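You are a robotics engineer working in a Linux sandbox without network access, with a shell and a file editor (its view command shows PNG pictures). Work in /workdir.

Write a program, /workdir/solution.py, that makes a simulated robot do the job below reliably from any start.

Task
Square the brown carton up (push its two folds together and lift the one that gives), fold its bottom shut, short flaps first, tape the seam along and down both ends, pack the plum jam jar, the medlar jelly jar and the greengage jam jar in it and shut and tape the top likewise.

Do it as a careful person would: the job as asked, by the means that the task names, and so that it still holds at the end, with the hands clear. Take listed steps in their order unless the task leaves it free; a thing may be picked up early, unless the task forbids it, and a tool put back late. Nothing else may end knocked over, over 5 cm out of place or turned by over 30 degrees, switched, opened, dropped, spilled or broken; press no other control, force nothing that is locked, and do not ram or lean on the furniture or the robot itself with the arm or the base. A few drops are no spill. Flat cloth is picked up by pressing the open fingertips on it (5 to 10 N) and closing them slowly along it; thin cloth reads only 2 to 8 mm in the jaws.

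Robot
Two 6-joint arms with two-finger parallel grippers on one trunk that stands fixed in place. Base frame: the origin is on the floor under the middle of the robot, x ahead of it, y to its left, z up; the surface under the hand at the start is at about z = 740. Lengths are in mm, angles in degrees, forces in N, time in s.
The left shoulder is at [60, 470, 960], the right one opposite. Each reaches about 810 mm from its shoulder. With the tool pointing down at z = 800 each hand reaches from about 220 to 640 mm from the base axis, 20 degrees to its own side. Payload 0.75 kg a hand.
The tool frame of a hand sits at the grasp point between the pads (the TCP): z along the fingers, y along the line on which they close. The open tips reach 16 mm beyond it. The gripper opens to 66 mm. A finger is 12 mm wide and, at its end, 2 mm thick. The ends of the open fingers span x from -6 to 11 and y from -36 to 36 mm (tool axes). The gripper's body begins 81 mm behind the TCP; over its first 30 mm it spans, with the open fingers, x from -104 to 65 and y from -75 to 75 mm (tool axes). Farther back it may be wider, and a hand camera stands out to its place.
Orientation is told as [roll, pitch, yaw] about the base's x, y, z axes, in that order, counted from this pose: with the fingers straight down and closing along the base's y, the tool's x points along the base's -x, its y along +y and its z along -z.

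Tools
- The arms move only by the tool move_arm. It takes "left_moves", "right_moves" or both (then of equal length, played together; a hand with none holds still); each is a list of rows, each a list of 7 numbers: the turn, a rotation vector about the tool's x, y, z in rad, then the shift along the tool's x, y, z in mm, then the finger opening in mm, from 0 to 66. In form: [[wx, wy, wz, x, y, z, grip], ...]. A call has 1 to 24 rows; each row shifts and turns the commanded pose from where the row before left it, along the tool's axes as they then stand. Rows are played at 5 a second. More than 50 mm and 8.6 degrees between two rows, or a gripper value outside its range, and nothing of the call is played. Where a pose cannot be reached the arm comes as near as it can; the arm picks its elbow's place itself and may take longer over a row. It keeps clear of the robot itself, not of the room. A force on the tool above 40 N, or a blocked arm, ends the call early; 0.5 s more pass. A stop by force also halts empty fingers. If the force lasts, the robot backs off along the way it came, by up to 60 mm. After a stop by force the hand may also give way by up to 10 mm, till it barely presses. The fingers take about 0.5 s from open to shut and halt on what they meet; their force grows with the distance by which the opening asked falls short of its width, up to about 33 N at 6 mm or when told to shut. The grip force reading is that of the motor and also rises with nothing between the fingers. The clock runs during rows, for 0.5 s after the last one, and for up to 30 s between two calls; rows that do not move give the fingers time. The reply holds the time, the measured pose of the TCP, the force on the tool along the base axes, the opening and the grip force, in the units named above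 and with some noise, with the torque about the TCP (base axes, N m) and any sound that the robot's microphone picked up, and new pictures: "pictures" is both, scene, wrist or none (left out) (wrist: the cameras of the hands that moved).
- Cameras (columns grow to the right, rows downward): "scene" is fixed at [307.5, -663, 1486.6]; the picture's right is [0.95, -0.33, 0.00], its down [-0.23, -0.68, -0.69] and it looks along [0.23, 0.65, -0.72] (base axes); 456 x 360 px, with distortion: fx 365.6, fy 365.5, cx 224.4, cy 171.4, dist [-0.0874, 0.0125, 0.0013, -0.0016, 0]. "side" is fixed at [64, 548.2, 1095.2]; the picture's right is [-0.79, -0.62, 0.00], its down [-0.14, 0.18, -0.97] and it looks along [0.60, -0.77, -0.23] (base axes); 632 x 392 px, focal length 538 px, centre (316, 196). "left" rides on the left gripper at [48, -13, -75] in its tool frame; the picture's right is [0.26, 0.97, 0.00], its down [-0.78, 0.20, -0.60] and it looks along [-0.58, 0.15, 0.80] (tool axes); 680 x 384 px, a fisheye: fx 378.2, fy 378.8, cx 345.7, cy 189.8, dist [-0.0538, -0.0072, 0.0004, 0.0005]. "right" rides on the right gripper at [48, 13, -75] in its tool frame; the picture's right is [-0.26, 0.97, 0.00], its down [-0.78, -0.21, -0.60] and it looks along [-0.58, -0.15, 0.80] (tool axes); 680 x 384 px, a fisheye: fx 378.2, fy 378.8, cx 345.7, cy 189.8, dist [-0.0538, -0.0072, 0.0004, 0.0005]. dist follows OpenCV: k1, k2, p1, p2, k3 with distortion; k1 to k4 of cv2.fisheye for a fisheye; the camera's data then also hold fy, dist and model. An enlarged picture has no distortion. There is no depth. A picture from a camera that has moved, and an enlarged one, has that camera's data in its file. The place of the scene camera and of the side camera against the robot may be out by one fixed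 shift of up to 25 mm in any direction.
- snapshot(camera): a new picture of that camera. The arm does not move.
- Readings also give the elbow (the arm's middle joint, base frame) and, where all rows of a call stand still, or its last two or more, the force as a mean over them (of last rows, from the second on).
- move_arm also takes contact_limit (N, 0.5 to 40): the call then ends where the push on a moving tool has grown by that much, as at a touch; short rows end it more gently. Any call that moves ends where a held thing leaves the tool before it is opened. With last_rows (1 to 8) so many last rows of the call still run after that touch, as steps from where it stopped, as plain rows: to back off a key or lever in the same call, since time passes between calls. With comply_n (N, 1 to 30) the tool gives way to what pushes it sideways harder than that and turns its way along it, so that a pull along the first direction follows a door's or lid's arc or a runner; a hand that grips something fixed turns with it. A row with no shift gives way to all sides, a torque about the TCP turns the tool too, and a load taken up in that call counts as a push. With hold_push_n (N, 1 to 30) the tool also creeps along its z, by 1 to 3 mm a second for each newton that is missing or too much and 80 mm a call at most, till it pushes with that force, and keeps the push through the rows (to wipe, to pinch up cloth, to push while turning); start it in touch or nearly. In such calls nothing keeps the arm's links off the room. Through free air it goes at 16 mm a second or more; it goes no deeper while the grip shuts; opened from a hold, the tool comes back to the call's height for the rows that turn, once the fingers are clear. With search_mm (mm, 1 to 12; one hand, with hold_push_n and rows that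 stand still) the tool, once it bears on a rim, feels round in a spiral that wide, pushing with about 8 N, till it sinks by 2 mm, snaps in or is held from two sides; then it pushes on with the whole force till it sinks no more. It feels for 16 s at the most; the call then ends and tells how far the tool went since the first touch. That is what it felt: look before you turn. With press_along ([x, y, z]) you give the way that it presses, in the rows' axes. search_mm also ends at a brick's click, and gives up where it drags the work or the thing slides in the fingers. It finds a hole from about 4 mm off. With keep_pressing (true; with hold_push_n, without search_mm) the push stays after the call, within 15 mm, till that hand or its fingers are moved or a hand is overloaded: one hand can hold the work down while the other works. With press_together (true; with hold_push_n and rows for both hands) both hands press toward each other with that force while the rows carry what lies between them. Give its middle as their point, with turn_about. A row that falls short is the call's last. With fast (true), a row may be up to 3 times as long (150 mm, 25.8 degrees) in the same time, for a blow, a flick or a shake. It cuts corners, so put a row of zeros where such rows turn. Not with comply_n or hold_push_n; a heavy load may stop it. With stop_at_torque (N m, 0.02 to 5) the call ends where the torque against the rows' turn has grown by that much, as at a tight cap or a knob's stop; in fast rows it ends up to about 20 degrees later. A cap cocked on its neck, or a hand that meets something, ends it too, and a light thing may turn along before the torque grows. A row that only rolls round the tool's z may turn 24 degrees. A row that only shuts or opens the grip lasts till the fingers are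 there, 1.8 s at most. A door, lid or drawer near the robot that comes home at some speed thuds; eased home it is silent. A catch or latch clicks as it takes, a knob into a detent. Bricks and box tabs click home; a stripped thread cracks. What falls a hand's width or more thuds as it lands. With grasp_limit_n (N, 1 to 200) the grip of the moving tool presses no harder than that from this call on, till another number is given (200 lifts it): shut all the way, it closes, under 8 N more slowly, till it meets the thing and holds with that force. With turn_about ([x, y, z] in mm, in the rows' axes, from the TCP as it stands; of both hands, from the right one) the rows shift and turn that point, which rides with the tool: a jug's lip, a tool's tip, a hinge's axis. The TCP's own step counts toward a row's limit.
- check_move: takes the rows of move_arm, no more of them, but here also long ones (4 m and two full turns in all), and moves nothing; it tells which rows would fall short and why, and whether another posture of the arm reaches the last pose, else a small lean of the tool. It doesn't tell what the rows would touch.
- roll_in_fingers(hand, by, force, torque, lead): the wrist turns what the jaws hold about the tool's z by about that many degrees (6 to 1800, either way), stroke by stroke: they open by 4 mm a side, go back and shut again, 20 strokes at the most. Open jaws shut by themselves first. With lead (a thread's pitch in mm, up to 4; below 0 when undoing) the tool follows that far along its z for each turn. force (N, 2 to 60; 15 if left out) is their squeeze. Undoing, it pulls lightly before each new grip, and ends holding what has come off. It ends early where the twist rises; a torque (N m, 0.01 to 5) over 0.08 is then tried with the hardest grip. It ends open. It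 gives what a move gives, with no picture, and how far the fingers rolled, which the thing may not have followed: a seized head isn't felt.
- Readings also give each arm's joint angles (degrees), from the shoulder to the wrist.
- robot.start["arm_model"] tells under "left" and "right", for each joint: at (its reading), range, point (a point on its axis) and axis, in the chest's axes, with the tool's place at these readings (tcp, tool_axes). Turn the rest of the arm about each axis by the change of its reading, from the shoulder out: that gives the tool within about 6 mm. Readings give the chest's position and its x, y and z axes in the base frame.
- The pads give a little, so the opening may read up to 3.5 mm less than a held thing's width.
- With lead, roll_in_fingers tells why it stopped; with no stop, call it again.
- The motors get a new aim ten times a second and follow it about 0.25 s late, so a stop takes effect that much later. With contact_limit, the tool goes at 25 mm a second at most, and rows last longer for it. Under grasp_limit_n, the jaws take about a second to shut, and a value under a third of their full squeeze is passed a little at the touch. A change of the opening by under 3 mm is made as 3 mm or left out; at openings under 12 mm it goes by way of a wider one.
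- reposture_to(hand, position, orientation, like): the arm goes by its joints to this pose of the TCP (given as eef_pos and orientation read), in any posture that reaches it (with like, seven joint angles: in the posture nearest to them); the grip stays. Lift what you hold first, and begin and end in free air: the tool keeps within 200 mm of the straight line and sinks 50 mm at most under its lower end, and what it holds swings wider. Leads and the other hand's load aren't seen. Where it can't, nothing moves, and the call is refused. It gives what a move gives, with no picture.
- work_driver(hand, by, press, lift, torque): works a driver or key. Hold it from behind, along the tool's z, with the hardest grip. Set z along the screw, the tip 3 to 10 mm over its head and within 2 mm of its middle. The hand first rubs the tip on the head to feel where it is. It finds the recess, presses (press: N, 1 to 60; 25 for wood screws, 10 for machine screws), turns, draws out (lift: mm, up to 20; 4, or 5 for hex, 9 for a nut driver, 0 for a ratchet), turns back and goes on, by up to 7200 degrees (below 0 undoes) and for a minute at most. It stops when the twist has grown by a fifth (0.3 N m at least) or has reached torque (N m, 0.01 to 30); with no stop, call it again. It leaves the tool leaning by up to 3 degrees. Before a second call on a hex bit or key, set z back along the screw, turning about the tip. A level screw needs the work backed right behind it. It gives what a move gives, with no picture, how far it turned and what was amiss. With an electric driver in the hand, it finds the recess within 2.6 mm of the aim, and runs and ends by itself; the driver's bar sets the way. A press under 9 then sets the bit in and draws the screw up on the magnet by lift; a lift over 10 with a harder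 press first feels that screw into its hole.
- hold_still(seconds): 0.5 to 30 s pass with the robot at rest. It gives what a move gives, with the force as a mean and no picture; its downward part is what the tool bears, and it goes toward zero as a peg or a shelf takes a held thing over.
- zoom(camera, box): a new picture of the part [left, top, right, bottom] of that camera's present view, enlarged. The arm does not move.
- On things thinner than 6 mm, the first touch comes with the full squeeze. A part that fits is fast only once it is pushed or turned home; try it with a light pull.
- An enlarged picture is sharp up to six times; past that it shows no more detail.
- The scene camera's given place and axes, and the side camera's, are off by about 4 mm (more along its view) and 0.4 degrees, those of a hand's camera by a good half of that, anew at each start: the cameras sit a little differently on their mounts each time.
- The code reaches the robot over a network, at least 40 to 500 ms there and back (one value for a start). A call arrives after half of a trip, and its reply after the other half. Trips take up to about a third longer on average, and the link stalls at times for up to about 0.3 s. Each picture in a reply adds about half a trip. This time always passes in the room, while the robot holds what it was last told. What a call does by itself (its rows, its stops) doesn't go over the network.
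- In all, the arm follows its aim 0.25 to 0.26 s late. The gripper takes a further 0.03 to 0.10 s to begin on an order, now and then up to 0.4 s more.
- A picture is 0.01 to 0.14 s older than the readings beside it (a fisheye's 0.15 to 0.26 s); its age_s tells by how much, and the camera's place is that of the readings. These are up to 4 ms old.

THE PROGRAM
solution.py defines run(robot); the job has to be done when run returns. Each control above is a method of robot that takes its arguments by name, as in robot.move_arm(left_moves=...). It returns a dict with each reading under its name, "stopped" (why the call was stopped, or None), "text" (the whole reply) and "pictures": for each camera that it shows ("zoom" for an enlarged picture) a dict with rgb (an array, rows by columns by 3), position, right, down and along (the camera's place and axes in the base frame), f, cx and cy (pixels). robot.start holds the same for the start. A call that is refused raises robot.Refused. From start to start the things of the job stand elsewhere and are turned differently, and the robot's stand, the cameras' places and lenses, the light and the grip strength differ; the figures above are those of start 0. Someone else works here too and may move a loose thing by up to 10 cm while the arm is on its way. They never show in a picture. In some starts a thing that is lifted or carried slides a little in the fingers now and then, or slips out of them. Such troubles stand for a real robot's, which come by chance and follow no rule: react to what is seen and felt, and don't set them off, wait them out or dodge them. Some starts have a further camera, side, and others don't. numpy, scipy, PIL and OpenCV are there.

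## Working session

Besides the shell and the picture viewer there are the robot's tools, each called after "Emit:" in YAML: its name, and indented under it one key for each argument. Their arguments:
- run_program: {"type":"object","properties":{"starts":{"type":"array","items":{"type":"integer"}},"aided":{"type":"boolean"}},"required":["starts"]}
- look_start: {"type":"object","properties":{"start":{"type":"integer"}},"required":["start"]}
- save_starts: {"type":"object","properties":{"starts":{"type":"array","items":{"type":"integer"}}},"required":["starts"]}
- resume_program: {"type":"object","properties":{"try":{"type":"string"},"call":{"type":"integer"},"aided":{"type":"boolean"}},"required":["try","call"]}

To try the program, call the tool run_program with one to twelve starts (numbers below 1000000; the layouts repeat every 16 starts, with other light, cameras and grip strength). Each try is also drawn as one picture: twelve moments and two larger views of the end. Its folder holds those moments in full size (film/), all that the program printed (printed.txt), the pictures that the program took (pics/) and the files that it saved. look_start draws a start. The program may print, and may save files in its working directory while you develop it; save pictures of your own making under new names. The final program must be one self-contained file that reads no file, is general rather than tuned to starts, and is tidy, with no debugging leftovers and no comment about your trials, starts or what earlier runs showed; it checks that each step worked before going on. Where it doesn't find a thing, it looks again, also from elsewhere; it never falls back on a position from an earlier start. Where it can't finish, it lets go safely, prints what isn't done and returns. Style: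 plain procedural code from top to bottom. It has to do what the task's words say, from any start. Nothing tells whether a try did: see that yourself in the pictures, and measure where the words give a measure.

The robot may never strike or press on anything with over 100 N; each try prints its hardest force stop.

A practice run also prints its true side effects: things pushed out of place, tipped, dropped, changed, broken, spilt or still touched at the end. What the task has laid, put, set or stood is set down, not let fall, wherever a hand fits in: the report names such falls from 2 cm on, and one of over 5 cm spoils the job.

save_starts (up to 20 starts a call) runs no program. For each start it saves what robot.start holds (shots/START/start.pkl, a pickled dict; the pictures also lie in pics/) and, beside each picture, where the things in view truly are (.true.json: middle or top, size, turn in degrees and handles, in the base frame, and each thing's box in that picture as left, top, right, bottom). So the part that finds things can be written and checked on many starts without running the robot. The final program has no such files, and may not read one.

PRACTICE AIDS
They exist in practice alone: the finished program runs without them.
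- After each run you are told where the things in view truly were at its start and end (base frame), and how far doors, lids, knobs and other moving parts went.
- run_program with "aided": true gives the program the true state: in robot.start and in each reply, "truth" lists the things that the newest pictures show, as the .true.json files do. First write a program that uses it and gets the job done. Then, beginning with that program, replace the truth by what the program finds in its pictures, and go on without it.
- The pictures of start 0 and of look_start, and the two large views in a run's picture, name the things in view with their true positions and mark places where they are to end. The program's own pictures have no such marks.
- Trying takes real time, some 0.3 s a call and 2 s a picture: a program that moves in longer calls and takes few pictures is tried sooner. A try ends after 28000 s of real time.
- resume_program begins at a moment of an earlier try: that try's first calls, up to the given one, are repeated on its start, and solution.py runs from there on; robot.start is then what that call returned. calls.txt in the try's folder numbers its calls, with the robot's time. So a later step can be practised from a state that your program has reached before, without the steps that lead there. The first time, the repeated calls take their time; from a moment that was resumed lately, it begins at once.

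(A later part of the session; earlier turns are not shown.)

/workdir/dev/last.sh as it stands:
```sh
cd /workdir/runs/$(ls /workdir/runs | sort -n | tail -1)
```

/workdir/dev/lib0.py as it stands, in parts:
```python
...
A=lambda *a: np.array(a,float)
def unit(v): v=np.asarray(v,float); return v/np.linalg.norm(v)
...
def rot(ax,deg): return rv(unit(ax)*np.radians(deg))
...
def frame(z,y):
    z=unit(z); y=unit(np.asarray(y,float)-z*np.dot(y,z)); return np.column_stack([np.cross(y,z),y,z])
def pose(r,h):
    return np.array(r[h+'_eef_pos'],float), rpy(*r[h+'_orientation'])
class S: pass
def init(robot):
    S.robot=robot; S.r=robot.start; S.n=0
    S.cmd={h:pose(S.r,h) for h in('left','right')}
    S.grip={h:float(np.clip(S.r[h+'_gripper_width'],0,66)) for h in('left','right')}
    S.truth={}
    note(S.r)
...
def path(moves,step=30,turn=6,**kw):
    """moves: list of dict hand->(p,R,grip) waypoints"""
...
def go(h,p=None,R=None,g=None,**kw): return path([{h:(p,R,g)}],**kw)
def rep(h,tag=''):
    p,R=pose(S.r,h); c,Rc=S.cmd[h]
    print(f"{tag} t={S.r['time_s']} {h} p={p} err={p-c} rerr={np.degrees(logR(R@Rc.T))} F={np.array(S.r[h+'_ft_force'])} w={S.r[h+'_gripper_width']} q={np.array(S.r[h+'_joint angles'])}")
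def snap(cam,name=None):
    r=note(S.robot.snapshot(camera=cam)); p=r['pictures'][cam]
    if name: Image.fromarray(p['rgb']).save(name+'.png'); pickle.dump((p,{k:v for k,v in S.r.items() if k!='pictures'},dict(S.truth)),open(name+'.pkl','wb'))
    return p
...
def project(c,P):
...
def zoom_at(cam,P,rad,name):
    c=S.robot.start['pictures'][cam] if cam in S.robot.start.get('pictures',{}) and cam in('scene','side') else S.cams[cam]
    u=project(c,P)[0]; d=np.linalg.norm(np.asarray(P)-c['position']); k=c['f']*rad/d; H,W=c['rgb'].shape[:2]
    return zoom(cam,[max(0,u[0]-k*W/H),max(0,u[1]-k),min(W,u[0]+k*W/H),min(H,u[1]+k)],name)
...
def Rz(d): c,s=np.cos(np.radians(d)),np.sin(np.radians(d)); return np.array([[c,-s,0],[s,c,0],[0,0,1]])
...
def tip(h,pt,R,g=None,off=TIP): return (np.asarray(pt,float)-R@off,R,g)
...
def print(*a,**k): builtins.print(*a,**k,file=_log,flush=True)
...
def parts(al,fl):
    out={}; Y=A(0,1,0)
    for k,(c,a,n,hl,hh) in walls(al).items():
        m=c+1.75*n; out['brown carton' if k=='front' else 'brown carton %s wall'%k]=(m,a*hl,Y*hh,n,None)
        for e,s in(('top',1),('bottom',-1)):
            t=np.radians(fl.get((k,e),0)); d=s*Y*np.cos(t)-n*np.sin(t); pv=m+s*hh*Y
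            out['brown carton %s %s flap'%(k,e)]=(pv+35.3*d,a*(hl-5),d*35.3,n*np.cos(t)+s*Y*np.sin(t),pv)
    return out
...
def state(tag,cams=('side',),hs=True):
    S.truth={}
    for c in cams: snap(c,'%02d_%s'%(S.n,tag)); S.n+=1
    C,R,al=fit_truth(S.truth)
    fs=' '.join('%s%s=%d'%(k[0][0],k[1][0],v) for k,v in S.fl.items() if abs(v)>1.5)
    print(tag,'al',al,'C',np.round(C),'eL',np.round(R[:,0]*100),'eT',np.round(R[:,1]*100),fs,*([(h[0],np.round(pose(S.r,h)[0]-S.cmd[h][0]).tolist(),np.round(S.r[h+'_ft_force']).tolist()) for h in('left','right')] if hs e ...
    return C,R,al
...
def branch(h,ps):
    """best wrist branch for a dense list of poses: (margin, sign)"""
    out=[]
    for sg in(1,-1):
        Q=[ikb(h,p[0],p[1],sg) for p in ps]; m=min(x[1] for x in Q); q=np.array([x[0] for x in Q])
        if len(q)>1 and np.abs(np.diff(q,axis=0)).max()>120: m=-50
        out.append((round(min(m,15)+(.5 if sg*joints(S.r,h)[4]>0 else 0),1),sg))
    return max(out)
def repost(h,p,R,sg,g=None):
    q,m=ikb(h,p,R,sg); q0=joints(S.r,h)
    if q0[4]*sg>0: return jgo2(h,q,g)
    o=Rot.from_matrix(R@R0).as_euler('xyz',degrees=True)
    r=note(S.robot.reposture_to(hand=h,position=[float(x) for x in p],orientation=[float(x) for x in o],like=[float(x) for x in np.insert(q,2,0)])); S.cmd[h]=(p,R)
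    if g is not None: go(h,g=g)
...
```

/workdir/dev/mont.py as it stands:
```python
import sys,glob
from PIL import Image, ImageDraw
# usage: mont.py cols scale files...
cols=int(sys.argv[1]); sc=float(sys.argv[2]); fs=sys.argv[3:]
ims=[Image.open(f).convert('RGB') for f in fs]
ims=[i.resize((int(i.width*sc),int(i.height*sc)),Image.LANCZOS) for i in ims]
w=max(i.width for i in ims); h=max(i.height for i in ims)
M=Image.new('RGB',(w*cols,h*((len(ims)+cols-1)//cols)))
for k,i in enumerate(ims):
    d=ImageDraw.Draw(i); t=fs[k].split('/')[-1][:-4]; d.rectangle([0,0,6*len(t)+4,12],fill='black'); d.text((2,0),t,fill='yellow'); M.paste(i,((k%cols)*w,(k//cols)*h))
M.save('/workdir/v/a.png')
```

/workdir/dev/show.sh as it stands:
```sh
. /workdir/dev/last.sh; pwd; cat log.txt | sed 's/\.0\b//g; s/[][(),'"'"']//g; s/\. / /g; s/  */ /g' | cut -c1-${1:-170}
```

Emit:
resume_program:
  try: "015_start4"
  call: 55
  aided: true

```text
start 4: the program ran to its end; ended at 136 s after 26 calls; force stops 0; side effects: jam carton right is still touched; jam carton left is still touched; picture: runs/020_start4/film.png
truly, at the start (base frame, mm): brown carton middle [395.0, 4.0, 742.0], turned -79.0 degrees; plum jam jar middle [576.0, 185.0, 772.0], turned -12.0 degrees; brown carton inside top [353.0, -4.0, 813.0], turned -79.0 degrees; medlar jelly jar middle [343.0, 278.0, 772.0], turned -140.0 degrees; greengage jam jar middle [433.0, 246.0, 772.0], turned 154.0 degrees; brown carton left bottom flap middle [310.0, 18.0, 748.0], turned to 0.0 degrees (shut 90.0, open 0.0); brown carton front bottom flap middle [312.0, -12.0, 742.0], turned to 0.0 degrees (shut 90.0, open 0.0); brown carton left wall middle [389.0, 33.0, 748.0], turned to 2.0 degrees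 (shut 90.0, open 0.0); brown carton back bottom flap middle [339.0, -149.0, 751.0], turned to 0.0 degrees (shut 90.0, open 0.0); brown carton back wall middle [421.0, -134.0, 751.0], turned to 178.0 degrees (shut 90.0, open 0.0); brown carton left top flap middle [467.0, 49.0, 748.0], turned to 0.0 degrees (shut 90.0, open 0.0); brown carton front top flap middle [477.0, 20.0, 742.0], turned to 0.0 degrees (shut 90.0, open 0.0); brown carton right bottom flap middle [348.0, -178.0, 744.0], turned to -0.0 degrees (shut 90.0, open 0.0); brown carton right wall middle [427.0, -163.0, 744.0], turned to 2.0 degrees (shut 90.0, open 0.0); brown carton back top flap middle [503.0, -118.0, 751.0], turned to 0.0 degrees (shut 90.0, open 0.0); brown carton right top flap middle [505.0, -148.0, 744.0], turned to -0.0 degrees (shut 90.0, open 0.0)
truly, at the end (base frame, mm): brown carton middle [414.0, 38.0, 793.0], turned -101.0 degrees; plum jam jar middle [588.0, 198.0, 772.0], turned -12.0 degrees; brown carton inside top [379.0, 83.0, 854.0], turned -101.0 degrees; medlar jelly jar middle [343.0, 278.0, 772.0], turned -140.0 degrees; greengage jam jar middle [422.0, 259.0, 772.0], turned 161.0 degrees; brown carton right wall middle [392.0, -74.0, 909.0], turned to 35.4 degrees (shut 90.0, open 0.0); brown carton left wall middle [425.0, 98.0, 808.0], turned to 35.4 degrees (shut 90.0, open 0.0); brown carton back wall middle [403.0, -15.0, 924.0], turned to 144.6 degrees (shut 90.0, open 0.0); brown carton left top flap middle [504.0, 82.0, 808.0], turned to 0.4 degrees (shut 90.0, open 0.0); brown carton right top flap middle [471.0, -89.0, 909.0], turned to 0.9 degrees (shut 90.0, open 0.0); brown carton right bottom flap middle [314.0, -59.0, 909.0], turned to 0.0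 degrees (shut 90.0, open 0.0); brown carton left bottom flap middle [347.0, 113.0, 808.0], turned to -0.0 degrees (shut 90.0, open 0.0); brown carton front top flap middle [496.0, 23.0, 793.0], turned to 0.2 degrees (shut 90.0, open 0.0); brown carton back top flap middle [486.0, -31.0, 924.0], turned to 0.0 degrees (shut 90.0, open 0.0); brown carton back bottom flap middle [321.0, 1.0, 924.0], turned to 0.0 degrees (shut 90.0, open 0.0); brown carton front bottom flap middle [331.0, 54.0, 793.0], turned to 0.4 degrees (shut 90.0, open 0.0)
truly, parts that move: brown carton left bottom flap turns from 90 (shut) to 0 (open) degrees: 0 at the start, 0 to 0 on the way, -0 at the end; brown carton front bottom flap turns from 90 (shut) to 0 (open) degrees: 0 at the start, 0 to 0.4 on the way, 0.4 at the end; brown carton left wall turns from 90 (shut) to 0 (open) degrees: 2 at the start, 2 to 90.1 on the way, 35.4 at the end; brown carton back bottom flap turns from 90 (shut) to 0 (open) degrees: 0 at the start, 0 to 0 on the way, 0 at the end; brown carton back wall turns from 90 (shut) to 0 (open) degrees: 178 at the start, 89.9 to 178 on the way, 144.6 at the end; brown carton left top flap turns from 90 (shut) to 0 (open) degrees: 0 at the start, 0 to 0.4 on the way, 0.4 at the end; brown carton front top flap turns from 90 (shut) to 0 (open) degrees: 0 at the start, 0 to 0.2 on the way, 0.2 at the end; brown carton right bottom flap turns from 90 (shut) to 0 (open) degrees: -0 at the start, -0 to -0 on the way, 0 at the end
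```

```bash
cd /workdir; sh dev/show.sh; . dev/last.sh; tail -1 calls.txt; tail -5 printed.txt
```

```text
/workdir/runs/020_start4
s al 90.1 C 410 12 814 eL -22 -98 0 eT 98 -22 0 l 0 0 0 2 0 -1 r 0 0 0 1 -0 -1
grip al 46.400000000000006 C 408 7 840 eL -19 -92 33 eT 98 -20 0 l -3 6 -7 -4 4 2 r -3 -6 -8 -4 -4 1
up35 al 47 C 407 8 838 eL -19 -93 31 eT 98 -20 0 l -4 7 -21 1 1 -2 r -5 -8 -22 1 -1 -5
up50 al 47.80000000000001 C 411 11 842 eL -17 -93 34 eT 98 -18 0 l -3 7 -22 0 1 -3 r -4 -7 -22 1 -0 -4
up65 al 48.80000000000001 C 412 16 845 eL -17 -92 36 eT 98 -18 -0 l -3 6 -22 0 0 -3 r -5 -7 -23 -1 -0 -3
dn al 43.900000000000006 C 409 8 838 eL -17 -93 32 eT 98 -18 0 l 3 4 -1 0 2 3 r 2 -5 -4 -0 -2 2
grip al 39.19999999999999 C 414 6 842 eL -15 -91 38 eT 99 -16 -1 l 10 19 -5 -7 13 9 r 8 -15 -5 -6 -13 5
up35 al 40 C 412 7 845 eL -16 -91 39 eT 99 -17 0 l 8 20 -23 2 4 -3 r 2 -14 -21 -1 -5 -3
up50 al 35.900000000000006 C 405 8 854 eL -17 -86 48 eT 98 -19 0 l -1 10 -23 -0 2 -3 r -2 -10 -24 0 -1 -4
up65 al 35.400000000000006 C 409 12 858 eL -16 -84 51 eT 98 -19 0 l -1 8 -23 -0 1 -3 r -3 -9 -24 1 -1 -4
81 135.3 s snapshot
```

```bash
cd /workdir
cat > dev/e8.py <<'EOF'
def run(robot):
    init(robot)
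    C,R,al=state('s',('scene','side'))
    eL,eT=unit(R[:,0]*A(1,1,0)),unit(R[:,1]*A(1,1,0))
    go('left',A(300,330,1050)); go('right',S.cmd['right'][0]+120*Z)
    P=C+71.75*Z-62*eT
    best=[]
    for s in(1,-1):
        R1=frame(eT,s*Z); ps=[(P-100*eT+80*Z,R1),(P-80*eT,R1),(P,R1)]+[(P+Z*a*.8,rot(-eL,a)@R1) for a in range(0,91,10)]
        best.append(branch('right',ps)+(s,))
    print(best); m,sg,s=max(best); R1=frame(eT,s*Z)
    repost('right',P-90*eT+90*Z,R1,sg,30); go('right',P-85*eT+6*Z,step=15); rep('right'); snap('right','r0')
    go('right',P+6*Z,step=10); state('in',('scene',)); go('right',g=0); go('right'); rep('right'); state('grip',('scene',))
    go('right',P+50*Z,step=8); state('lift',('scene',))
    for a0 in(0,30,60):
        path([{'right':(C+Z*(45+a*.5)+rot(-eL,a)@(P-C)+Z*25*np.sin(np.radians(2*a)),rot(-eL,a)@R1)} for a in range(a0+5,a0+31,5)],step=10); state('a%d'%(a0+30),('scene','side'))
    rep('right')
EOF
cat dev/lib0.py dev/e8.py > solution.py
```

```text
(no output)
```

Emit:
resume_program:
  try: "015_start4"
  call: 55
  aided: true

```text
start 4: the program ran to its end; ended at 116 s after 7 calls; force stops 0; side effects: none; picture: runs/021_start4/film.png
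truly, at the start (base frame, mm): brown carton middle [395.0, 4.0, 742.0], turned -79.0 degrees; plum jam jar middle [576.0, 185.0, 772.0], turned -12.0 degrees; brown carton inside top [353.0, -4.0, 813.0], turned -79.0 degrees; medlar jelly jar middle [343.0, 278.0, 772.0], turned -140.0 degrees; greengage jam jar middle [433.0, 246.0, 772.0], turned 154.0 degrees; brown carton left bottom flap middle [310.0, 18.0, 748.0], turned to 0.0 degrees (shut 90.0, open 0.0); brown carton front bottom flap middle [312.0, -12.0, 742.0], turned to 0.0 degrees (shut 90.0, open 0.0); brown carton left wall middle [389.0, 33.0, 748.0], turned to 2.0 degrees (shut 90.0, open 0.0); brown carton back bottom flap middle [339.0, -149.0, 751.0], turned to 0.0 degrees (shut 90.0, open 0.0); brown carton back wall middle [421.0, -134.0, 751.0], turned to 178.0 degrees (shut 90.0, open 0.0); brown carton left top flap middle [467.0, 49.0, 748.0], turned to 0.0 degrees (shut 90.0, open 0.0); brown carton front top flap middle [477.0, 20.0, 742.0], turned to 0.0 degrees (shut 90.0, open 0.0); brown carton right bottom flap middle [348.0, -178.0, 744.0], turned to -0.0 degrees (shut 90.0, open 0.0); brown carton right wall middle [427.0, -163.0, 744.0], turned to 2.0 degrees (shut 90.0, open 0.0); brown carton back top flap middle [503.0, -118.0, 751.0], turned to 0.0 degrees (shut 90.0, open 0.0); brown carton right top flap middle [505.0, -148.0, 744.0], turned to -0.0 degrees (shut 90.0, open 0.0)
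truly, at the end (base frame, mm): brown carton middle [410.0, 12.0, 742.0], turned -103.0 degrees; brown carton inside top [369.0, 21.0, 813.0], turned -103.0 degrees; medlar jelly jar middle [343.0, 278.0, 772.0], turned -140.0 degrees; greengage jam jar middle [422.0, 259.0, 772.0], turned 161.0 degrees; brown carton back bottom flap middle [328.0, 31.0, 885.0], turned to 0.0 degrees (shut 90.0, open 0.0); brown carton back wall middle [410.0, 12.0, 885.0], turned to 89.9 degrees (shut 90.0, open 0.0); brown carton left bottom flap middle [355.0, 129.0, 814.0], turned to -0.0 degrees (shut 90.0, open 0.0); brown carton right bottom flap middle [310.0, -70.0, 814.0], turned to 0.0 degrees (shut 90.0, open 0.0); brown carton front bottom flap middle [328.0, 30.0, 742.0], turned to 0.4 degrees (shut 90.0, open 0.0); brown carton left wall middle [432.0, 111.0, 814.0], turned to 90.1 degrees (shut 90.0, open 0.0); brown carton right wall middle [388.0, -87.0, 814.0], turned to 90.1 degrees (shut 90.0, open 0.0); brown carton back top flap middle [492.0, -6.0, 885.0], turned to 0.0 degrees (shut 90.0, open 0.0); brown carton left top flap middle [510.0, 94.0, 814.0], turned to -0.0 degrees (shut 90.0, open 0.0); brown carton right top flap middle [466.0, -105.0, 814.0], turned to 0.0 degrees (shut 90.0, open 0.0); brown carton front top flap middle [492.0, -7.0, 742.0], turned to 0.2 degrees (shut 90.0, open 0.0)
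truly, parts that move: brown carton left bottom flap turns from 90 (shut) to 0 (open) degrees: 0 at the start, 0 to 0 on the way, -0 at the end; brown carton front bottom flap turns from 90 (shut) to 0 (open) degrees: 0 at the start, 0 to 0.4 on the way, 0.4 at the end; brown carton left wall turns from 90 (shut) to 0 (open) degrees: 2 at the start, 2 to 90.1 on the way, 90.1 at the end; brown carton back bottom flap turns from 90 (shut) to 0 (open) degrees: 0 at the start, 0 to 0 on the way, 0 at the end; brown carton back wall turns from 90 (shut) to 0 (open) degrees: 178 at the start, 89.9 to 178 on the way, 89.9 at the end; brown carton left top flap turns from 90 (shut) to 0 (open) degrees: 0 at the start, 0 to 0 on the way, -0 at the end; brown carton front top flap turns from 90 (shut) to 0 (open) degrees: 0 at the start, 0 to 0.2 on the way, 0.2 at the end; brown carton right bottom flap turns from 90 (shut) to 0 (open) degrees: -0 at the start, -0 to -0 on the way, 0 at the end
```

```bash
cd /workdir; sh dev/show.sh; . dev/last.sh; tail -1 calls.txt; tail -5 printed.txt; python3 ../../dev/mont.py 3 0.75 r0.png 03*.png 04*.png 06*.png 08*.png 10*.png
```

```text
/workdir/runs/021_start4
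s al 90.1 C 410 12 814 eL -22 -98 0 eT 98 -22 0 l 0 0 0 2 0 -1 r 0 0 0 1 -0 -1
-49.5 1 1 np.float64-2.9 1 -1
SHORT "right hand out of reach approached as far as the arm can: row 6 row 6: the arm would meet the robots body; short by 14 mm and 0 degrees"
62 115.9 s move_armTraceback (most recent call last):
  File "/workdir/runs/021_start4/../../dev/mont.py", line 5, in <module>
    ims=[Image.open(f).convert('RGB') for f in fs]
         ~~~~~~~~~~^^^
    fp = builtins.open(filename, "rb")
FileNotFoundError: [Errno 2] No such file or directory: 'r0.png'
```

View /workdir/v/a.png

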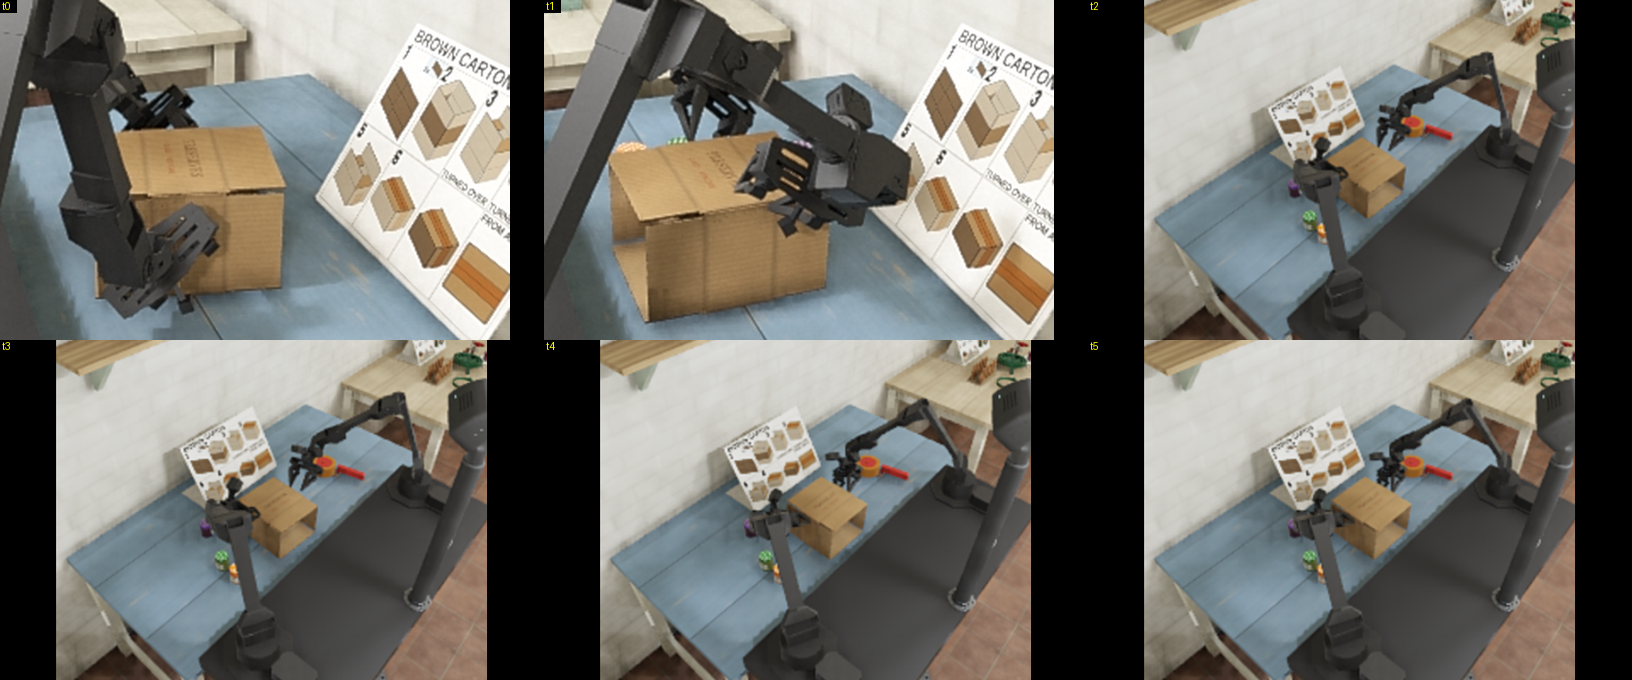

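```bash
cd /workdir; cat > dev/e8.py <<'EOF'
def run(robot):
    init(robot)
    C,R,al=state('s',('scene','side'))
    eL,eT=unit(R[:,0]*A(1,1,0)),unit(R[:,1]*A(1,1,0))
    go('left',A(300,330,1050)); go('right',S.cmd['right'][0]+120*Z)
    P=C+101.75*eL-92*eT+5*Z; z=unit(eT*np.cos(np.radians(42))-Z*np.sin(np.radians(42)))
    best=[]; C1=A(370,-20,858)
    def way(a): return C+(C1-C)*a/90*A(1,1,0)+Z*(15+a*.5+35*np.sin(np.radians(2*a))),rot(-eL,a)
    for s in(1,-1):
        R1=frame(z,s*eL); ps=[(P-120*z,R1),(P,R1)]+[(way(a)[0]+way(a)[1]@(P-C),way(a)[1]@R1) for a in range(0,91,10)]
        best.append(branch('right',ps)+(s,))
    print(best); m,sg,s=max(best); R1=frame(z,s*eL)
    repost('right',P-120*z+40*Z,R1,sg,30); go('right',P-60*z,step=15); rep('right'); snap('right','r0')
    go('right',P,step=10); go('right',g=0); go('right'); rep('right'); state('grip',('scene',))
    for a0 in(0,30,60):
        path([{'right':(way(a)[0]+way(a)[1]@(P-C),way(a)[1]@R1)} for a in range(a0,a0+31,5)],step=10); state('a%d'%(a0+30),('scene','side'))
    go('right',S.cmd['right'][0]+40*Z,step=10); state('air',('scene','side'))
    go('right',S.cmd['right'][0]-55*Z,step=5); state('down',('scene','side'))
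    rep('right')
EOF
cat dev/lib0.py dev/e8.py > solution.py
```

```text
(no output)
```

Emit:
resume_program:
  try: "015_start4"
  call: 55
  aided: true

```text
start 4: the program ran to its end; ended at 115 s after 8 calls; force stops 0; side effects: none; picture: runs/022_start4/film.png
truly, at the start (base frame, mm): brown carton middle [395.0, 4.0, 742.0], turned -79.0 degrees; plum jam jar middle [576.0, 185.0, 772.0], turned -12.0 degrees; brown carton inside top [353.0, -4.0, 813.0], turned -79.0 degrees; medlar jelly jar middle [343.0, 278.0, 772.0], turned -140.0 degrees; greengage jam jar middle [433.0, 246.0, 772.0], turned 154.0 degrees; brown carton left bottom flap middle [310.0, 18.0, 748.0], turned to 0.0 degrees (shut 90.0, open 0.0); brown carton front bottom flap middle [312.0, -12.0, 742.0], turned to 0.0 degrees (shut 90.0, open 0.0); brown carton left wall middle [389.0, 33.0, 748.0], turned to 2.0 degrees (shut 90.0, open 0.0); brown carton back bottom flap middle [339.0, -149.0, 751.0], turned to 0.0 degrees (shut 90.0, open 0.0); brown carton back wall middle [421.0, -134.0, 751.0], turned to 178.0 degrees (shut 90.0, open 0.0); brown carton left top flap middle [467.0, 49.0, 748.0], turned to 0.0 degrees (shut 90.0, open 0.0); brown carton front top flap middle [477.0, 20.0, 742.0], turned to 0.0 degrees (shut 90.0, open 0.0); brown carton right bottom flap middle [348.0, -178.0, 744.0], turned to -0.0 degrees (shut 90.0, open 0.0); brown carton right wall middle [427.0, -163.0, 744.0], turned to 2.0 degrees (shut 90.0, open 0.0); brown carton back top flap middle [503.0, -118.0, 751.0], turned to 0.0 degrees (shut 90.0, open 0.0); brown carton right top flap middle [505.0, -148.0, 744.0], turned to -0.0 degrees (shut 90.0, open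 0.0)
truly, at the end (base frame, mm): brown carton middle [411.0, 12.0, 742.0], turned -102.0 degrees; medlar jelly jar middle [343.0, 278.0, 772.0], turned -140.0 degrees; greengage jam jar middle [422.0, 259.0, 772.0], turned 161.0 degrees; brown carton right bottom flap middle [311.0, -71.0, 813.0], turned to 0.0 degrees (shut 90.0, open 0.0); brown carton back bottom flap middle [329.0, 30.0, 885.0], turned to 0.3 degrees (shut 90.0, open 0.0); brown carton right wall middle [389.0, -88.0, 814.0], turned to 89.9 degrees (shut 90.0, open 0.0); brown carton back wall middle [411.0, 12.0, 885.0], turned to 90.1 degrees (shut 90.0, open 0.0); brown carton front bottom flap middle [329.0, 30.0, 742.0], turned to 0.4 degrees (shut 90.0, open 0.0); brown carton right top flap middle [467.0, -105.0, 813.0], turned to 0.0 degrees (shut 90.0, open 0.0); brown carton left bottom flap middle [355.0, 128.0, 814.0], turned to -0.0 degrees (shut 90.0, open 0.0); brown carton back top flap middle [492.0, -6.0, 885.0], turned to 0.0 degrees (shut 90.0, open 0.0); brown carton left wall middle [433.0, 111.0, 814.0], turned to 89.9 degrees (shut 90.0, open 0.0); brown carton front top flap middle [492.0, -6.0, 742.0], turned to 0.2 degrees (shut 90.0, open 0.0); brown carton left top flap middle [511.0, 94.0, 814.0], turned to -0.0 degrees (shut 90.0, open 0.0); red tape gun middle [439.0, -441.0, 769.0], turned 10.0 degrees
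truly, parts that move: brown carton left bottom flap turns from 90 (shut) to 0 (open) degrees: 0 at the start, 0 to 0 on the way, -0 at the end; brown carton front bottom flap turns from 90 (shut) to 0 (open) degrees: 0 at the start, 0 to 0.4 on the way, 0.4 at the end; brown carton left wall turns from 90 (shut) to 0 (open) degrees: 2 at the start, 2 to 90.1 on the way, 89.9 at the end; brown carton back bottom flap turns from 90 (shut) to 0 (open) degrees: 0 at the start, 0 to 0.3 on the way, 0.3 at the end; brown carton back wall turns from 90 (shut) to 0 (open) degrees: 178 at the start, 89.9 to 178 on the way, 90.1 at the end; brown carton left top flap turns from 90 (shut) to 0 (open) degrees: 0 at the start, 0 to 0 on the way, -0 at the end; brown carton front top flap turns from 90 (shut) to 0 (open) degrees: 0 at the start, 0 to 0.2 on the way, 0.2 at the end; brown carton right bottom flap turns from 90 (shut) to 0 (open) degrees: -0 at the start, -0 to -0 on the way, 0 at the end
```

```bash
cd /workdir; sh dev/show.sh; . dev/last.sh; tail -1 calls.txt; tail -5 printed.txt; rm /workdir/v/a.png; python3 ../../dev/mont.py 3 0.7 r0.png 04*.png 06*.png 08*.png 10*.png 12*.png
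```

```text
/workdir/runs/022_start4
s al 90.1 C 410 12 814 eL -22 -98 0 eT 98 -22 0 l 0 0 0 2 0 -1 r 0 0 0 1 -0 -1
15.5 1 1 15.5 1 -1
 t=113.5 right p=257.8 -55.1 863.5 err=3.2 2.4 4.6 rerr= 0.3 -0.6 -0.2 F=-0.5 0.7 1.5 w=30 q= 83.4 32.9 0 94.9 -52.6 69.8 -56.4
SHORT "right hand out of reach approached as far as the arm can: row 3 row 3: the arm would meet the robots body; short by 10 mm and 0 degrees"
63 115.4 s move_armTraceback (most recent call last):
  File "/workdir/runs/022_start4/../../dev/mont.py", line 5, in <module>
    ims=[Image.open(f).convert('RGB') for f in fs]
         ~~~~~~~~~~^^^
    fp = builtins.open(filename, "rb")
FileNotFoundError: [Errno 2] No such file or directory: '04*.png'
```

View /workdir/v/a.png

```text
The path /workdir/v/a.png does not exist. Please provide a valid path.
```

```bash
cd /workdir; python3 - <<'EOF'
s=open('dev/e8.py').read()
s=s.replace("for s in(1,-1):","for s in(-1,):")
s=s.replace("    P=C+101","""    c=robot.start['pictures']['side'] if 'side' in robot.start.get('pictures',{}) else None
    for i,yaw in enumerate((0,90)):
        G=A(330,-170,1010); d=(G-c['position']); a=np.degrees(np.arctan2(d[1],d[0]))
        zt=unit(-Z+unit(d)*unit(d)[2]); Rg=frame(zt,Rz(a-90+yaw)[:,0])
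        m,sg=branch('right',[(G,Rg)]); repost('right',G,Rg,sg,66 if yaw==0 else 10); go('right'); zoom_at('side',G+90*Z,170,'grip%d'%i)
    P=C+101""")
open('dev/e8.py','w').write(s)
EOF
cat dev/lib0.py dev/e8.py > solution.py
```

```text
(no output)
```

Emit:
resume_program:
  try: "015_start4"
  call: 55
  aided: true

```text
start 4: the program ran to its end; ended at 155 s after 34 calls; force stops 0; side effects: jam carton right bottom is still touched; jam carton back bottom is still touched; picture: runs/023_start4/film.png
truly, at the start (base frame, mm): brown carton middle [395.0, 4.0, 742.0], turned -79.0 degrees; plum jam jar middle [576.0, 185.0, 772.0], turned -12.0 degrees; brown carton inside top [353.0, -4.0, 813.0], turned -79.0 degrees; medlar jelly jar middle [343.0, 278.0, 772.0], turned -140.0 degrees; greengage jam jar middle [433.0, 246.0, 772.0], turned 154.0 degrees; brown carton left bottom flap middle [310.0, 18.0, 748.0], turned to 0.0 degrees (shut 90.0, open 0.0); brown carton front bottom flap middle [312.0, -12.0, 742.0], turned to 0.0 degrees (shut 90.0, open 0.0); brown carton left wall middle [389.0, 33.0, 748.0], turned to 2.0 degrees (shut 90.0, open 0.0); brown carton back bottom flap middle [339.0, -149.0, 751.0], turned to 0.0 degrees (shut 90.0, open 0.0); brown carton back wall middle [421.0, -134.0, 751.0], turned to 178.0 degrees (shut 90.0, open 0.0); brown carton left top flap middle [467.0, 49.0, 748.0], turned to 0.0 degrees (shut 90.0, open 0.0); brown carton front top flap middle [477.0, 20.0, 742.0], turned to 0.0 degrees (shut 90.0, open 0.0); brown carton right bottom flap middle [348.0, -178.0, 744.0], turned to -0.0 degrees (shut 90.0, open 0.0); brown carton right wall middle [427.0, -163.0, 744.0],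 turned to 2.0 degrees (shut 90.0, open 0.0); brown carton back top flap middle [503.0, -118.0, 751.0], turned to 0.0 degrees (shut 90.0, open 0.0); brown carton right top flap middle [505.0, -148.0, 744.0], turned to -0.0 degrees (shut 90.0, open 0.0)
truly, at the end (base frame, mm): brown carton middle [282.0, -12.0, 864.0], turned -100.0 degrees; plum jam jar middle [588.0, 198.0, 772.0], turned -12.0 degrees; brown carton inside top [354.0, -24.0, 904.0], turned -100.0 degrees; medlar jelly jar middle [343.0, 278.0, 772.0], turned -140.0 degrees; greengage jam jar middle [422.0, 259.0, 772.0], turned 161.0 degrees; brown carton right bottom flap middle [338.0, -123.0, 942.0], turned to 0.9 degrees (shut 90.0, open 0.0); brown carton right wall middle [336.0, -124.0, 862.0], turned to 90.4 degrees (shut 90.0, open 0.0); brown carton back bottom flap middle [427.0, -35.0, 943.0], turned to -1.5 degrees (shut 90.0, open 0.0); brown carton front bottom flap middle [284.0, -12.0, 947.0], turned to 0.4 degrees (shut 90.0, open 0.0); brown carton back wall middle [423.0, -35.0, 859.0], turned to 89.6 degrees (shut 90.0, open 0.0); brown carton right top flap middle [333.0, -124.0, 782.0], turned to 0.0 degrees (shut 90.0, open 0.0); brown carton left bottom flap middle [372.0, 77.0, 941.0], turned to -0.0 degrees (shut 90.0, open 0.0); brown carton back top flap middle [421.0, -34.0, 775.0], turned to 0.0 degrees (shut 90.0, open 0.0); brown carton front top flap middle [280.0, -12.0, 780.0], turned to 1.5 degrees (shut 90.0, open 0.0); brown carton left wall middle [369.0, 77.0, 861.0], turned to 90.4 degrees (shut 90.0, open 0.0); brown carton left top flap middle [367.0, 77.0, 781.0], turned to -0.0 degrees (shut 90.0, open 0.0)
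truly, parts that move: brown carton left bottom flap turns from 90 (shut) to 0 (open) degrees: 0 at the start, 0 to 0 on the way, -0 at the end; brown carton front bottom flap turns from 90 (shut) to 0 (open) degrees: 0 at the start, 0 to 0.4 on the way, 0.4 at the end; brown carton left wall turns from 90 (shut) to 0 (open) degrees: 2 at the start, 2 to 95.4 on the way, 90.4 at the end; brown carton back bottom flap turns from 90 (shut) to 0 (open) degrees: 0 at the start, -1.5 to 0 on the way, -1.5 at the end; brown carton back wall turns from 90 (shut) to 0 (open) degrees: 178 at the start, 84.6 to 178 on the way, 89.6 at the end; brown carton left top flap turns from 90 (shut) to 0 (open) degrees: 0 at the start, 0 to 0 on the way, -0 at the end; brown carton front top flap turns from 90 (shut) to 0 (open) degrees: 0 at the start, 0 to 5.7 on the way, 1.5 at the end; brown carton right bottom flap turns from 90 (shut) to 0 (open) degrees: -0 at the start, -4.5 to 0.9 on the way, 0.9 at the end
```

```bash
cd /workdir; sh dev/show.sh; . dev/last.sh; tail -1 calls.txt; tail -5 printed.txt; ls
```

```text
/workdir/runs/023_start4
s al 90.1 C 410 12 814 eL -22 -98 0 eT 98 -22 0 l 0 0 0 2 0 -1 r 0 0 0 1 -0 -1
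15.5 1 -1
 t=133.4 right p=257 -56.1 863.8 err=2.4 1.4 4.9 rerr= 0.2 -0.5 -0.3 F=-1.1 -1 1.6 w=30.4 q= 83.5 32.8 0 95 -52.3 69.9 123.6
 t=137.8 right p=300.6 -65.6 822.7 err=2.5 1.6 4 rerr= 0.5 -0.8 -0.3 F=-0.5 0.1 3 w=2.5 q= 77.8 37.4 0 96.3 -57.5 62.9 126.6
grip al 91.3 C 420 20 814 eL -20 -98 0 eT 98 -20 0 l -3 2 0 0 -0 -0 r 3 2 4 -0 0 3
a30 al 95 C 402 -6 857 eL -23 -97 0 eT 84 -20 -50 ft=5 l -3 2 1 1 -1 -0 r 3 -3 -8 1 1 -1
a60 al 95.4 C 379 -19 879 eL -25 -97 1 eT 47 -13 -88 ft=2 l -3 2 1 1 -0 -0 r 2 -3 1 -4 -5 -1
a90 al 92.6 C 357 -29 866 eL -21 -98 6 eT -4 -5 -100 l -3 2 1 1 -0 0 r 3 -3 2 -5 -5 -2
air al 90.9 C 352 -32 895 eL -18 -98 13 eT -6 -12 -99 rb=-4 l -3 2 1 1 1 -0 r 2 -2 -3 -4 -4 -3
down al 90.4 C 353 -23 861 eL -17 -99 0 eT -3 0 -100 l -3 2 1 1 1 -1 r 3 -0 7 1 -1 2
 t=154.5 right p= 355.4 -120.6 957.4 err= 2.7 -0.2 6.7 rerr= 0.4 -0.8 -0.5 F= 1 -0.8 2.3 w=2.5 q= 36.9 38.7 0 60.8 32.2 106.9 51.9
89 155.1 s snapshot
00_s.pkl
00_s.png
01_s.pkl
01_s.png
02_grip.pkl
02_grip.png
03_a30.pkl
03_a30.png
04_a30.pkl
04_a30.png
05_a60.pkl
05_a60.png
06_a60.pkl
06_a60.png
07_a90.pkl
07_a90.png
08_a90.pkl
08_a90.png
09_air.pkl
09_air.png
10_air.pkl
10_air.png
11_down.pkl
11_down.png
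12_down.pkl
12_down.png
calls.txt
film
film.png
grip0.pkl
grip0.png
grip1.pkl
grip1.png
log.txt
pics
printed.txt
r0.pkl
r0.png
solution.py
```

```bash
cd /workdir
. dev/last.sh; python3 - <<'EOF'
import pickle,sys,os,numpy as np,cv2
os.chdir('/tmp'); src=open('/workdir/dev/lib0.py').read(); exec(src)
import glob
d=sorted(glob.glob('/workdir/runs/023*'))[0]
for i in(0,1):
    c,r,T=pickle.load(open(f'{d}/grip{i}.pkl','rb')); p,R=pose(r,'right'); im=c['rgb'].copy(); k=1.6
    im=cv2.resize(im,None,fx=k,fy=k,interpolation=cv2.INTER_CUBIC); im=(255*(im/255.)**.55).astype('u1')
    ax=1 if abs(R[:,1]@c['right'])>.7 else 0
    for a in range(-120,121,20):
        u=project(c,[p+R[:,ax]*a+R[:,2]*z for z in(20,-240)])*k; cv2.line(im,tuple(map(int,u[0])),tuple(map(int,u[1])),(255,0,0) if a==0 else (255,255,0),1); cv2.putText(im,'xy'[ax]+str(a),tuple(map(int,u[0]+[-12,14])),0,.35,(200,0,0))
    for z in range(20,-241,-20):
        u=project(c,[p+R[:,ax]*a+R[:,2]*z for a in(-120,120)])*k; cv2.line(im,tuple(map(int,u[0])),tuple(map(int,u[1])),(255,0,0) if z==0 else (255,255,0),1); cv2.putText(im,str(z),tuple(map(int,u[np.argmax(u[:,0])])),0,.4,(200,0,0))
    W=im.shape[1]; Image.fromarray(im[:,W//2-330:W//2+330]).save(f'/workdir/v/t{i}.png')
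EOF
python3 /workdir/dev/mont.py 2 1 /workdir/v/t[01].png
```

```text
(no output)
```

View /workdir/v/a.png

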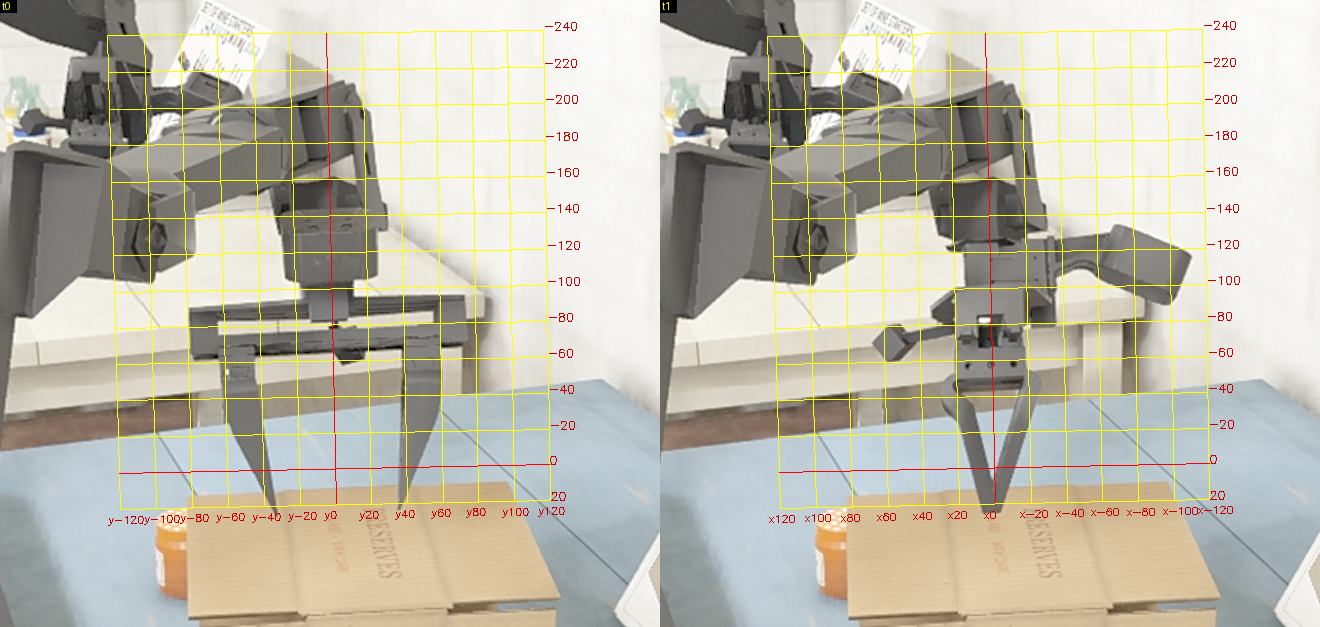

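```bash
cd /workdir
cat >> dev/lib0.py <<'EOF'
def hinge(C,R,al,k,e):
    m,a,d,n,pv=parts(al,{})['brown carton %s %s flap'%(k,e)]
    return C+R@pv,R@unit(d),R@n
def onflap(H,ang,rad,off=1.75):
    pv,up,out=H; t=np.radians(ang); return pv+rad*(up*np.cos(t)-out*np.sin(t))+off*(out*np.cos(t)+up*np.sin(t))
def tilted(out,t,s=1):
    z=-out*np.sin(np.radians(t))-Z*np.cos(np.radians(t)); return frame(z,s*np.cross(Z,out))
def best_of(h,cands):
    b=max((branch(h,ps)+(i,) for i,ps in enumerate(cands))); print(h,'best',b); return b[1],b[2]
EOF
cat > dev/e9.py <<'EOF'
def run(robot):
    init(robot)
    p,R=S.cmd['right']; go('right',p-4*Z,g=30); go('right'); go('right',p-R[:,2]*90,step=15)
    C,R,al=state('s',('scene','side'))
    H={h:hinge(C,R,al,h,'bottom') for h in('left','right')}
    def P(h,ang,t=40,off=2,rad=52): 
        Rt=tilted(H[h][2],t,1)
        if Rt[:,0]@H[h][2]>0: Rt=Rt@Rz(180)
        return tip(h,onflap(H[h],ang,rad,off),Rt,0,A(0,0,16))
    for h in H:
        p=P(h,0,off=40); sg,i=best_of(h,[[(p[0]+100*Z,p[1]),p,P(h,45),P(h,90,20),P(h,130,20)]]); repost(h,p[0]+100*Z,p[1],sg,0)
    path([{h:P(h,0,off=25) for h in H}]); path([{h:P(h,a) for h in H} for a in(0,10,20,30)],step=5); state('f30')
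    path([{h:P(h,a) for h in H} for a in(40,50,60)],step=5); state('f60')
    path([{h:P(h,a) for h in H} for a in(40,20,0)],step=8); state('r60')
    go('left',S.cmd['left'][0]+A(0,100,100)); h='right'
    for top in(90,110,140):
        path([{h:P(h,a,20)} for a in range(40,top+1,10)],step=6); state('f%d'%top)
        path([{h:P(h,a,20)} for a in range(top,19,-20)],step=10); state('r%d'%top)
EOF
cat dev/lib0.py dev/e9.py > solution.py
```

```text
(no output)
```

Emit:
resume_program:
  try: "023_start4"
  call: 89
  aided: true

```text
start 4: the program ran to its end; ended at 160 s after 3 calls; force stops 0; side effects: none; picture: runs/024_start4/film.png
truly, at the start (base frame, mm): brown carton middle [395.0, 4.0, 742.0], turned -79.0 degrees; plum jam jar middle [576.0, 185.0, 772.0], turned -12.0 degrees; brown carton inside top [353.0, -4.0, 813.0], turned -79.0 degrees; medlar jelly jar middle [343.0, 278.0, 772.0], turned -140.0 degrees; greengage jam jar middle [433.0, 246.0, 772.0], turned 154.0 degrees; brown carton left bottom flap middle [310.0, 18.0, 748.0], turned to 0.0 degrees (shut 90.0, open 0.0); brown carton front bottom flap middle [312.0, -12.0, 742.0], turned to 0.0 degrees (shut 90.0, open 0.0); brown carton left wall middle [389.0, 33.0, 748.0], turned to 2.0 degrees (shut 90.0, open 0.0); brown carton back bottom flap middle [339.0, -149.0, 751.0], turned to 0.0 degrees (shut 90.0, open 0.0); brown carton back wall middle [421.0, -134.0, 751.0], turned to 178.0 degrees (shut 90.0, open 0.0); brown carton left top flap middle [467.0, 49.0, 748.0], turned to 0.0 degrees (shut 90.0, open 0.0); brown carton front top flap middle [477.0, 20.0, 742.0], turned to 0.0 degrees (shut 90.0, open 0.0); brown carton right bottom flap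 middle [348.0, -178.0, 744.0], turned to -0.0 degrees (shut 90.0, open 0.0); brown carton right wall middle [427.0, -163.0, 744.0], turned to 2.0 degrees (shut 90.0, open 0.0); brown carton back top flap middle [503.0, -118.0, 751.0], turned to 0.0 degrees (shut 90.0, open 0.0); brown carton right top flap middle [505.0, -148.0, 744.0], turned to -0.0 degrees (shut 90.0, open 0.0)
truly, at the end (base frame, mm): brown carton middle [284.0, -15.0, 859.0], turned -96.0 degrees; plum jam jar middle [588.0, 198.0, 772.0], turned -12.0 degrees; brown carton inside top [356.0, -23.0, 901.0], turned -96.0 degrees; medlar jelly jar middle [343.0, 278.0, 772.0], turned -140.0 degrees; greengage jam jar middle [422.0, 259.0, 772.0], turned 161.0 degrees; brown carton right bottom flap middle [345.0, -124.0, 939.0], turned to 0.9 degrees (shut 90.0, open 0.0); brown carton back bottom flap middle [428.0, -33.0, 943.0], turned to -1.5 degrees (shut 90.0, open 0.0); brown carton right wall middle [345.0, -125.0, 859.0], turned to 89.1 degrees (shut 90.0, open 0.0); brown carton back wall middle [427.0, -32.0, 859.0], turned to 90.9 degrees (shut 90.0, open 0.0); brown carton front bottom flap middle [285.0, -15.0, 943.0], turned to 0.4 degrees (shut 90.0, open 0.0); brown carton left bottom flap middle [367.0, 78.0, 939.0], turned to -0.0 degrees (shut 90.0, open 0.0); brown carton right top flap middle [345.0, -125.0, 779.0], turned to 0.0 degrees (shut 90.0, open 0.0); brown carton back top flap middle [427.0, -32.0, 775.0], turned to 0.0 degrees (shut 90.0, open 0.0); brown carton left wall middle [367.0, 78.0, 859.0], turned to 89.1 degrees (shut 90.0, open 0.0); brown carton front top flap middle [285.0, -15.0, 775.0], turned to 1.3 degrees (shut 90.0, open 0.0); brown carton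 left top flap middle [367.0, 78.0, 779.0], turned to -0.0 degrees (shut 90.0, open 0.0)
truly, parts that move: brown carton left bottom flap turns from 90 (shut) to 0 (open) degrees: 0 at the start, 0 to 0 on the way, -0 at the end; brown carton front bottom flap turns from 90 (shut) to 0 (open) degrees: 0 at the start, 0 to 0.4 on the way, 0.4 at the end; brown carton left wall turns from 90 (shut) to 0 (open) degrees: 2 at the start, 2 to 95.4 on the way, 89.1 at the end; brown carton back bottom flap turns from 90 (shut) to 0 (open) degrees: 0 at the start, -1.5 to 0 on the way, -1.5 at the end; brown carton back wall turns from 90 (shut) to 0 (open) degrees: 178 at the start, 84.6 to 178 on the way, 90.9 at the end; brown carton left top flap turns from 90 (shut) to 0 (open) degrees: 0 at the start, 0 to 0 on the way, -0 at the end; brown carton front top flap turns from 90 (shut) to 0 (open) degrees: 0 at the start, 0 to 5.7 on the way, 1.3 at the end; brown carton right bottom flap turns from 90 (shut) to 0 (open) degrees: -0 at the start, -4.5 to 0.9 on the way, 0.9 at the end
```

```bash
cd /workdir; sh dev/show.sh; . dev/last.sh; tail -1 calls.txt; tail -5 printed.txt; python3 ../../dev/mont.py 4 0.6 0[2-9]*.png
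```

```text
/workdir/runs/024_start4
SHORT right hand out of reach approached as far as the arm can: row 7 row 7: joint 5 at its end 1 is at the shoulder; short by 13 mm and 0 degrees
92 159.4 s move_armTraceback (most recent call last):
  File "/workdir/runs/024_start4/../../dev/mont.py", line 5, in <module>
    ims=[Image.open(f).convert('RGB') for f in fs]
         ~~~~~~~~~~^^^
    fp = builtins.open(filename, "rb")
FileNotFoundError: [Errno 2] No such file or directory: '0[2-9]*.png'
```

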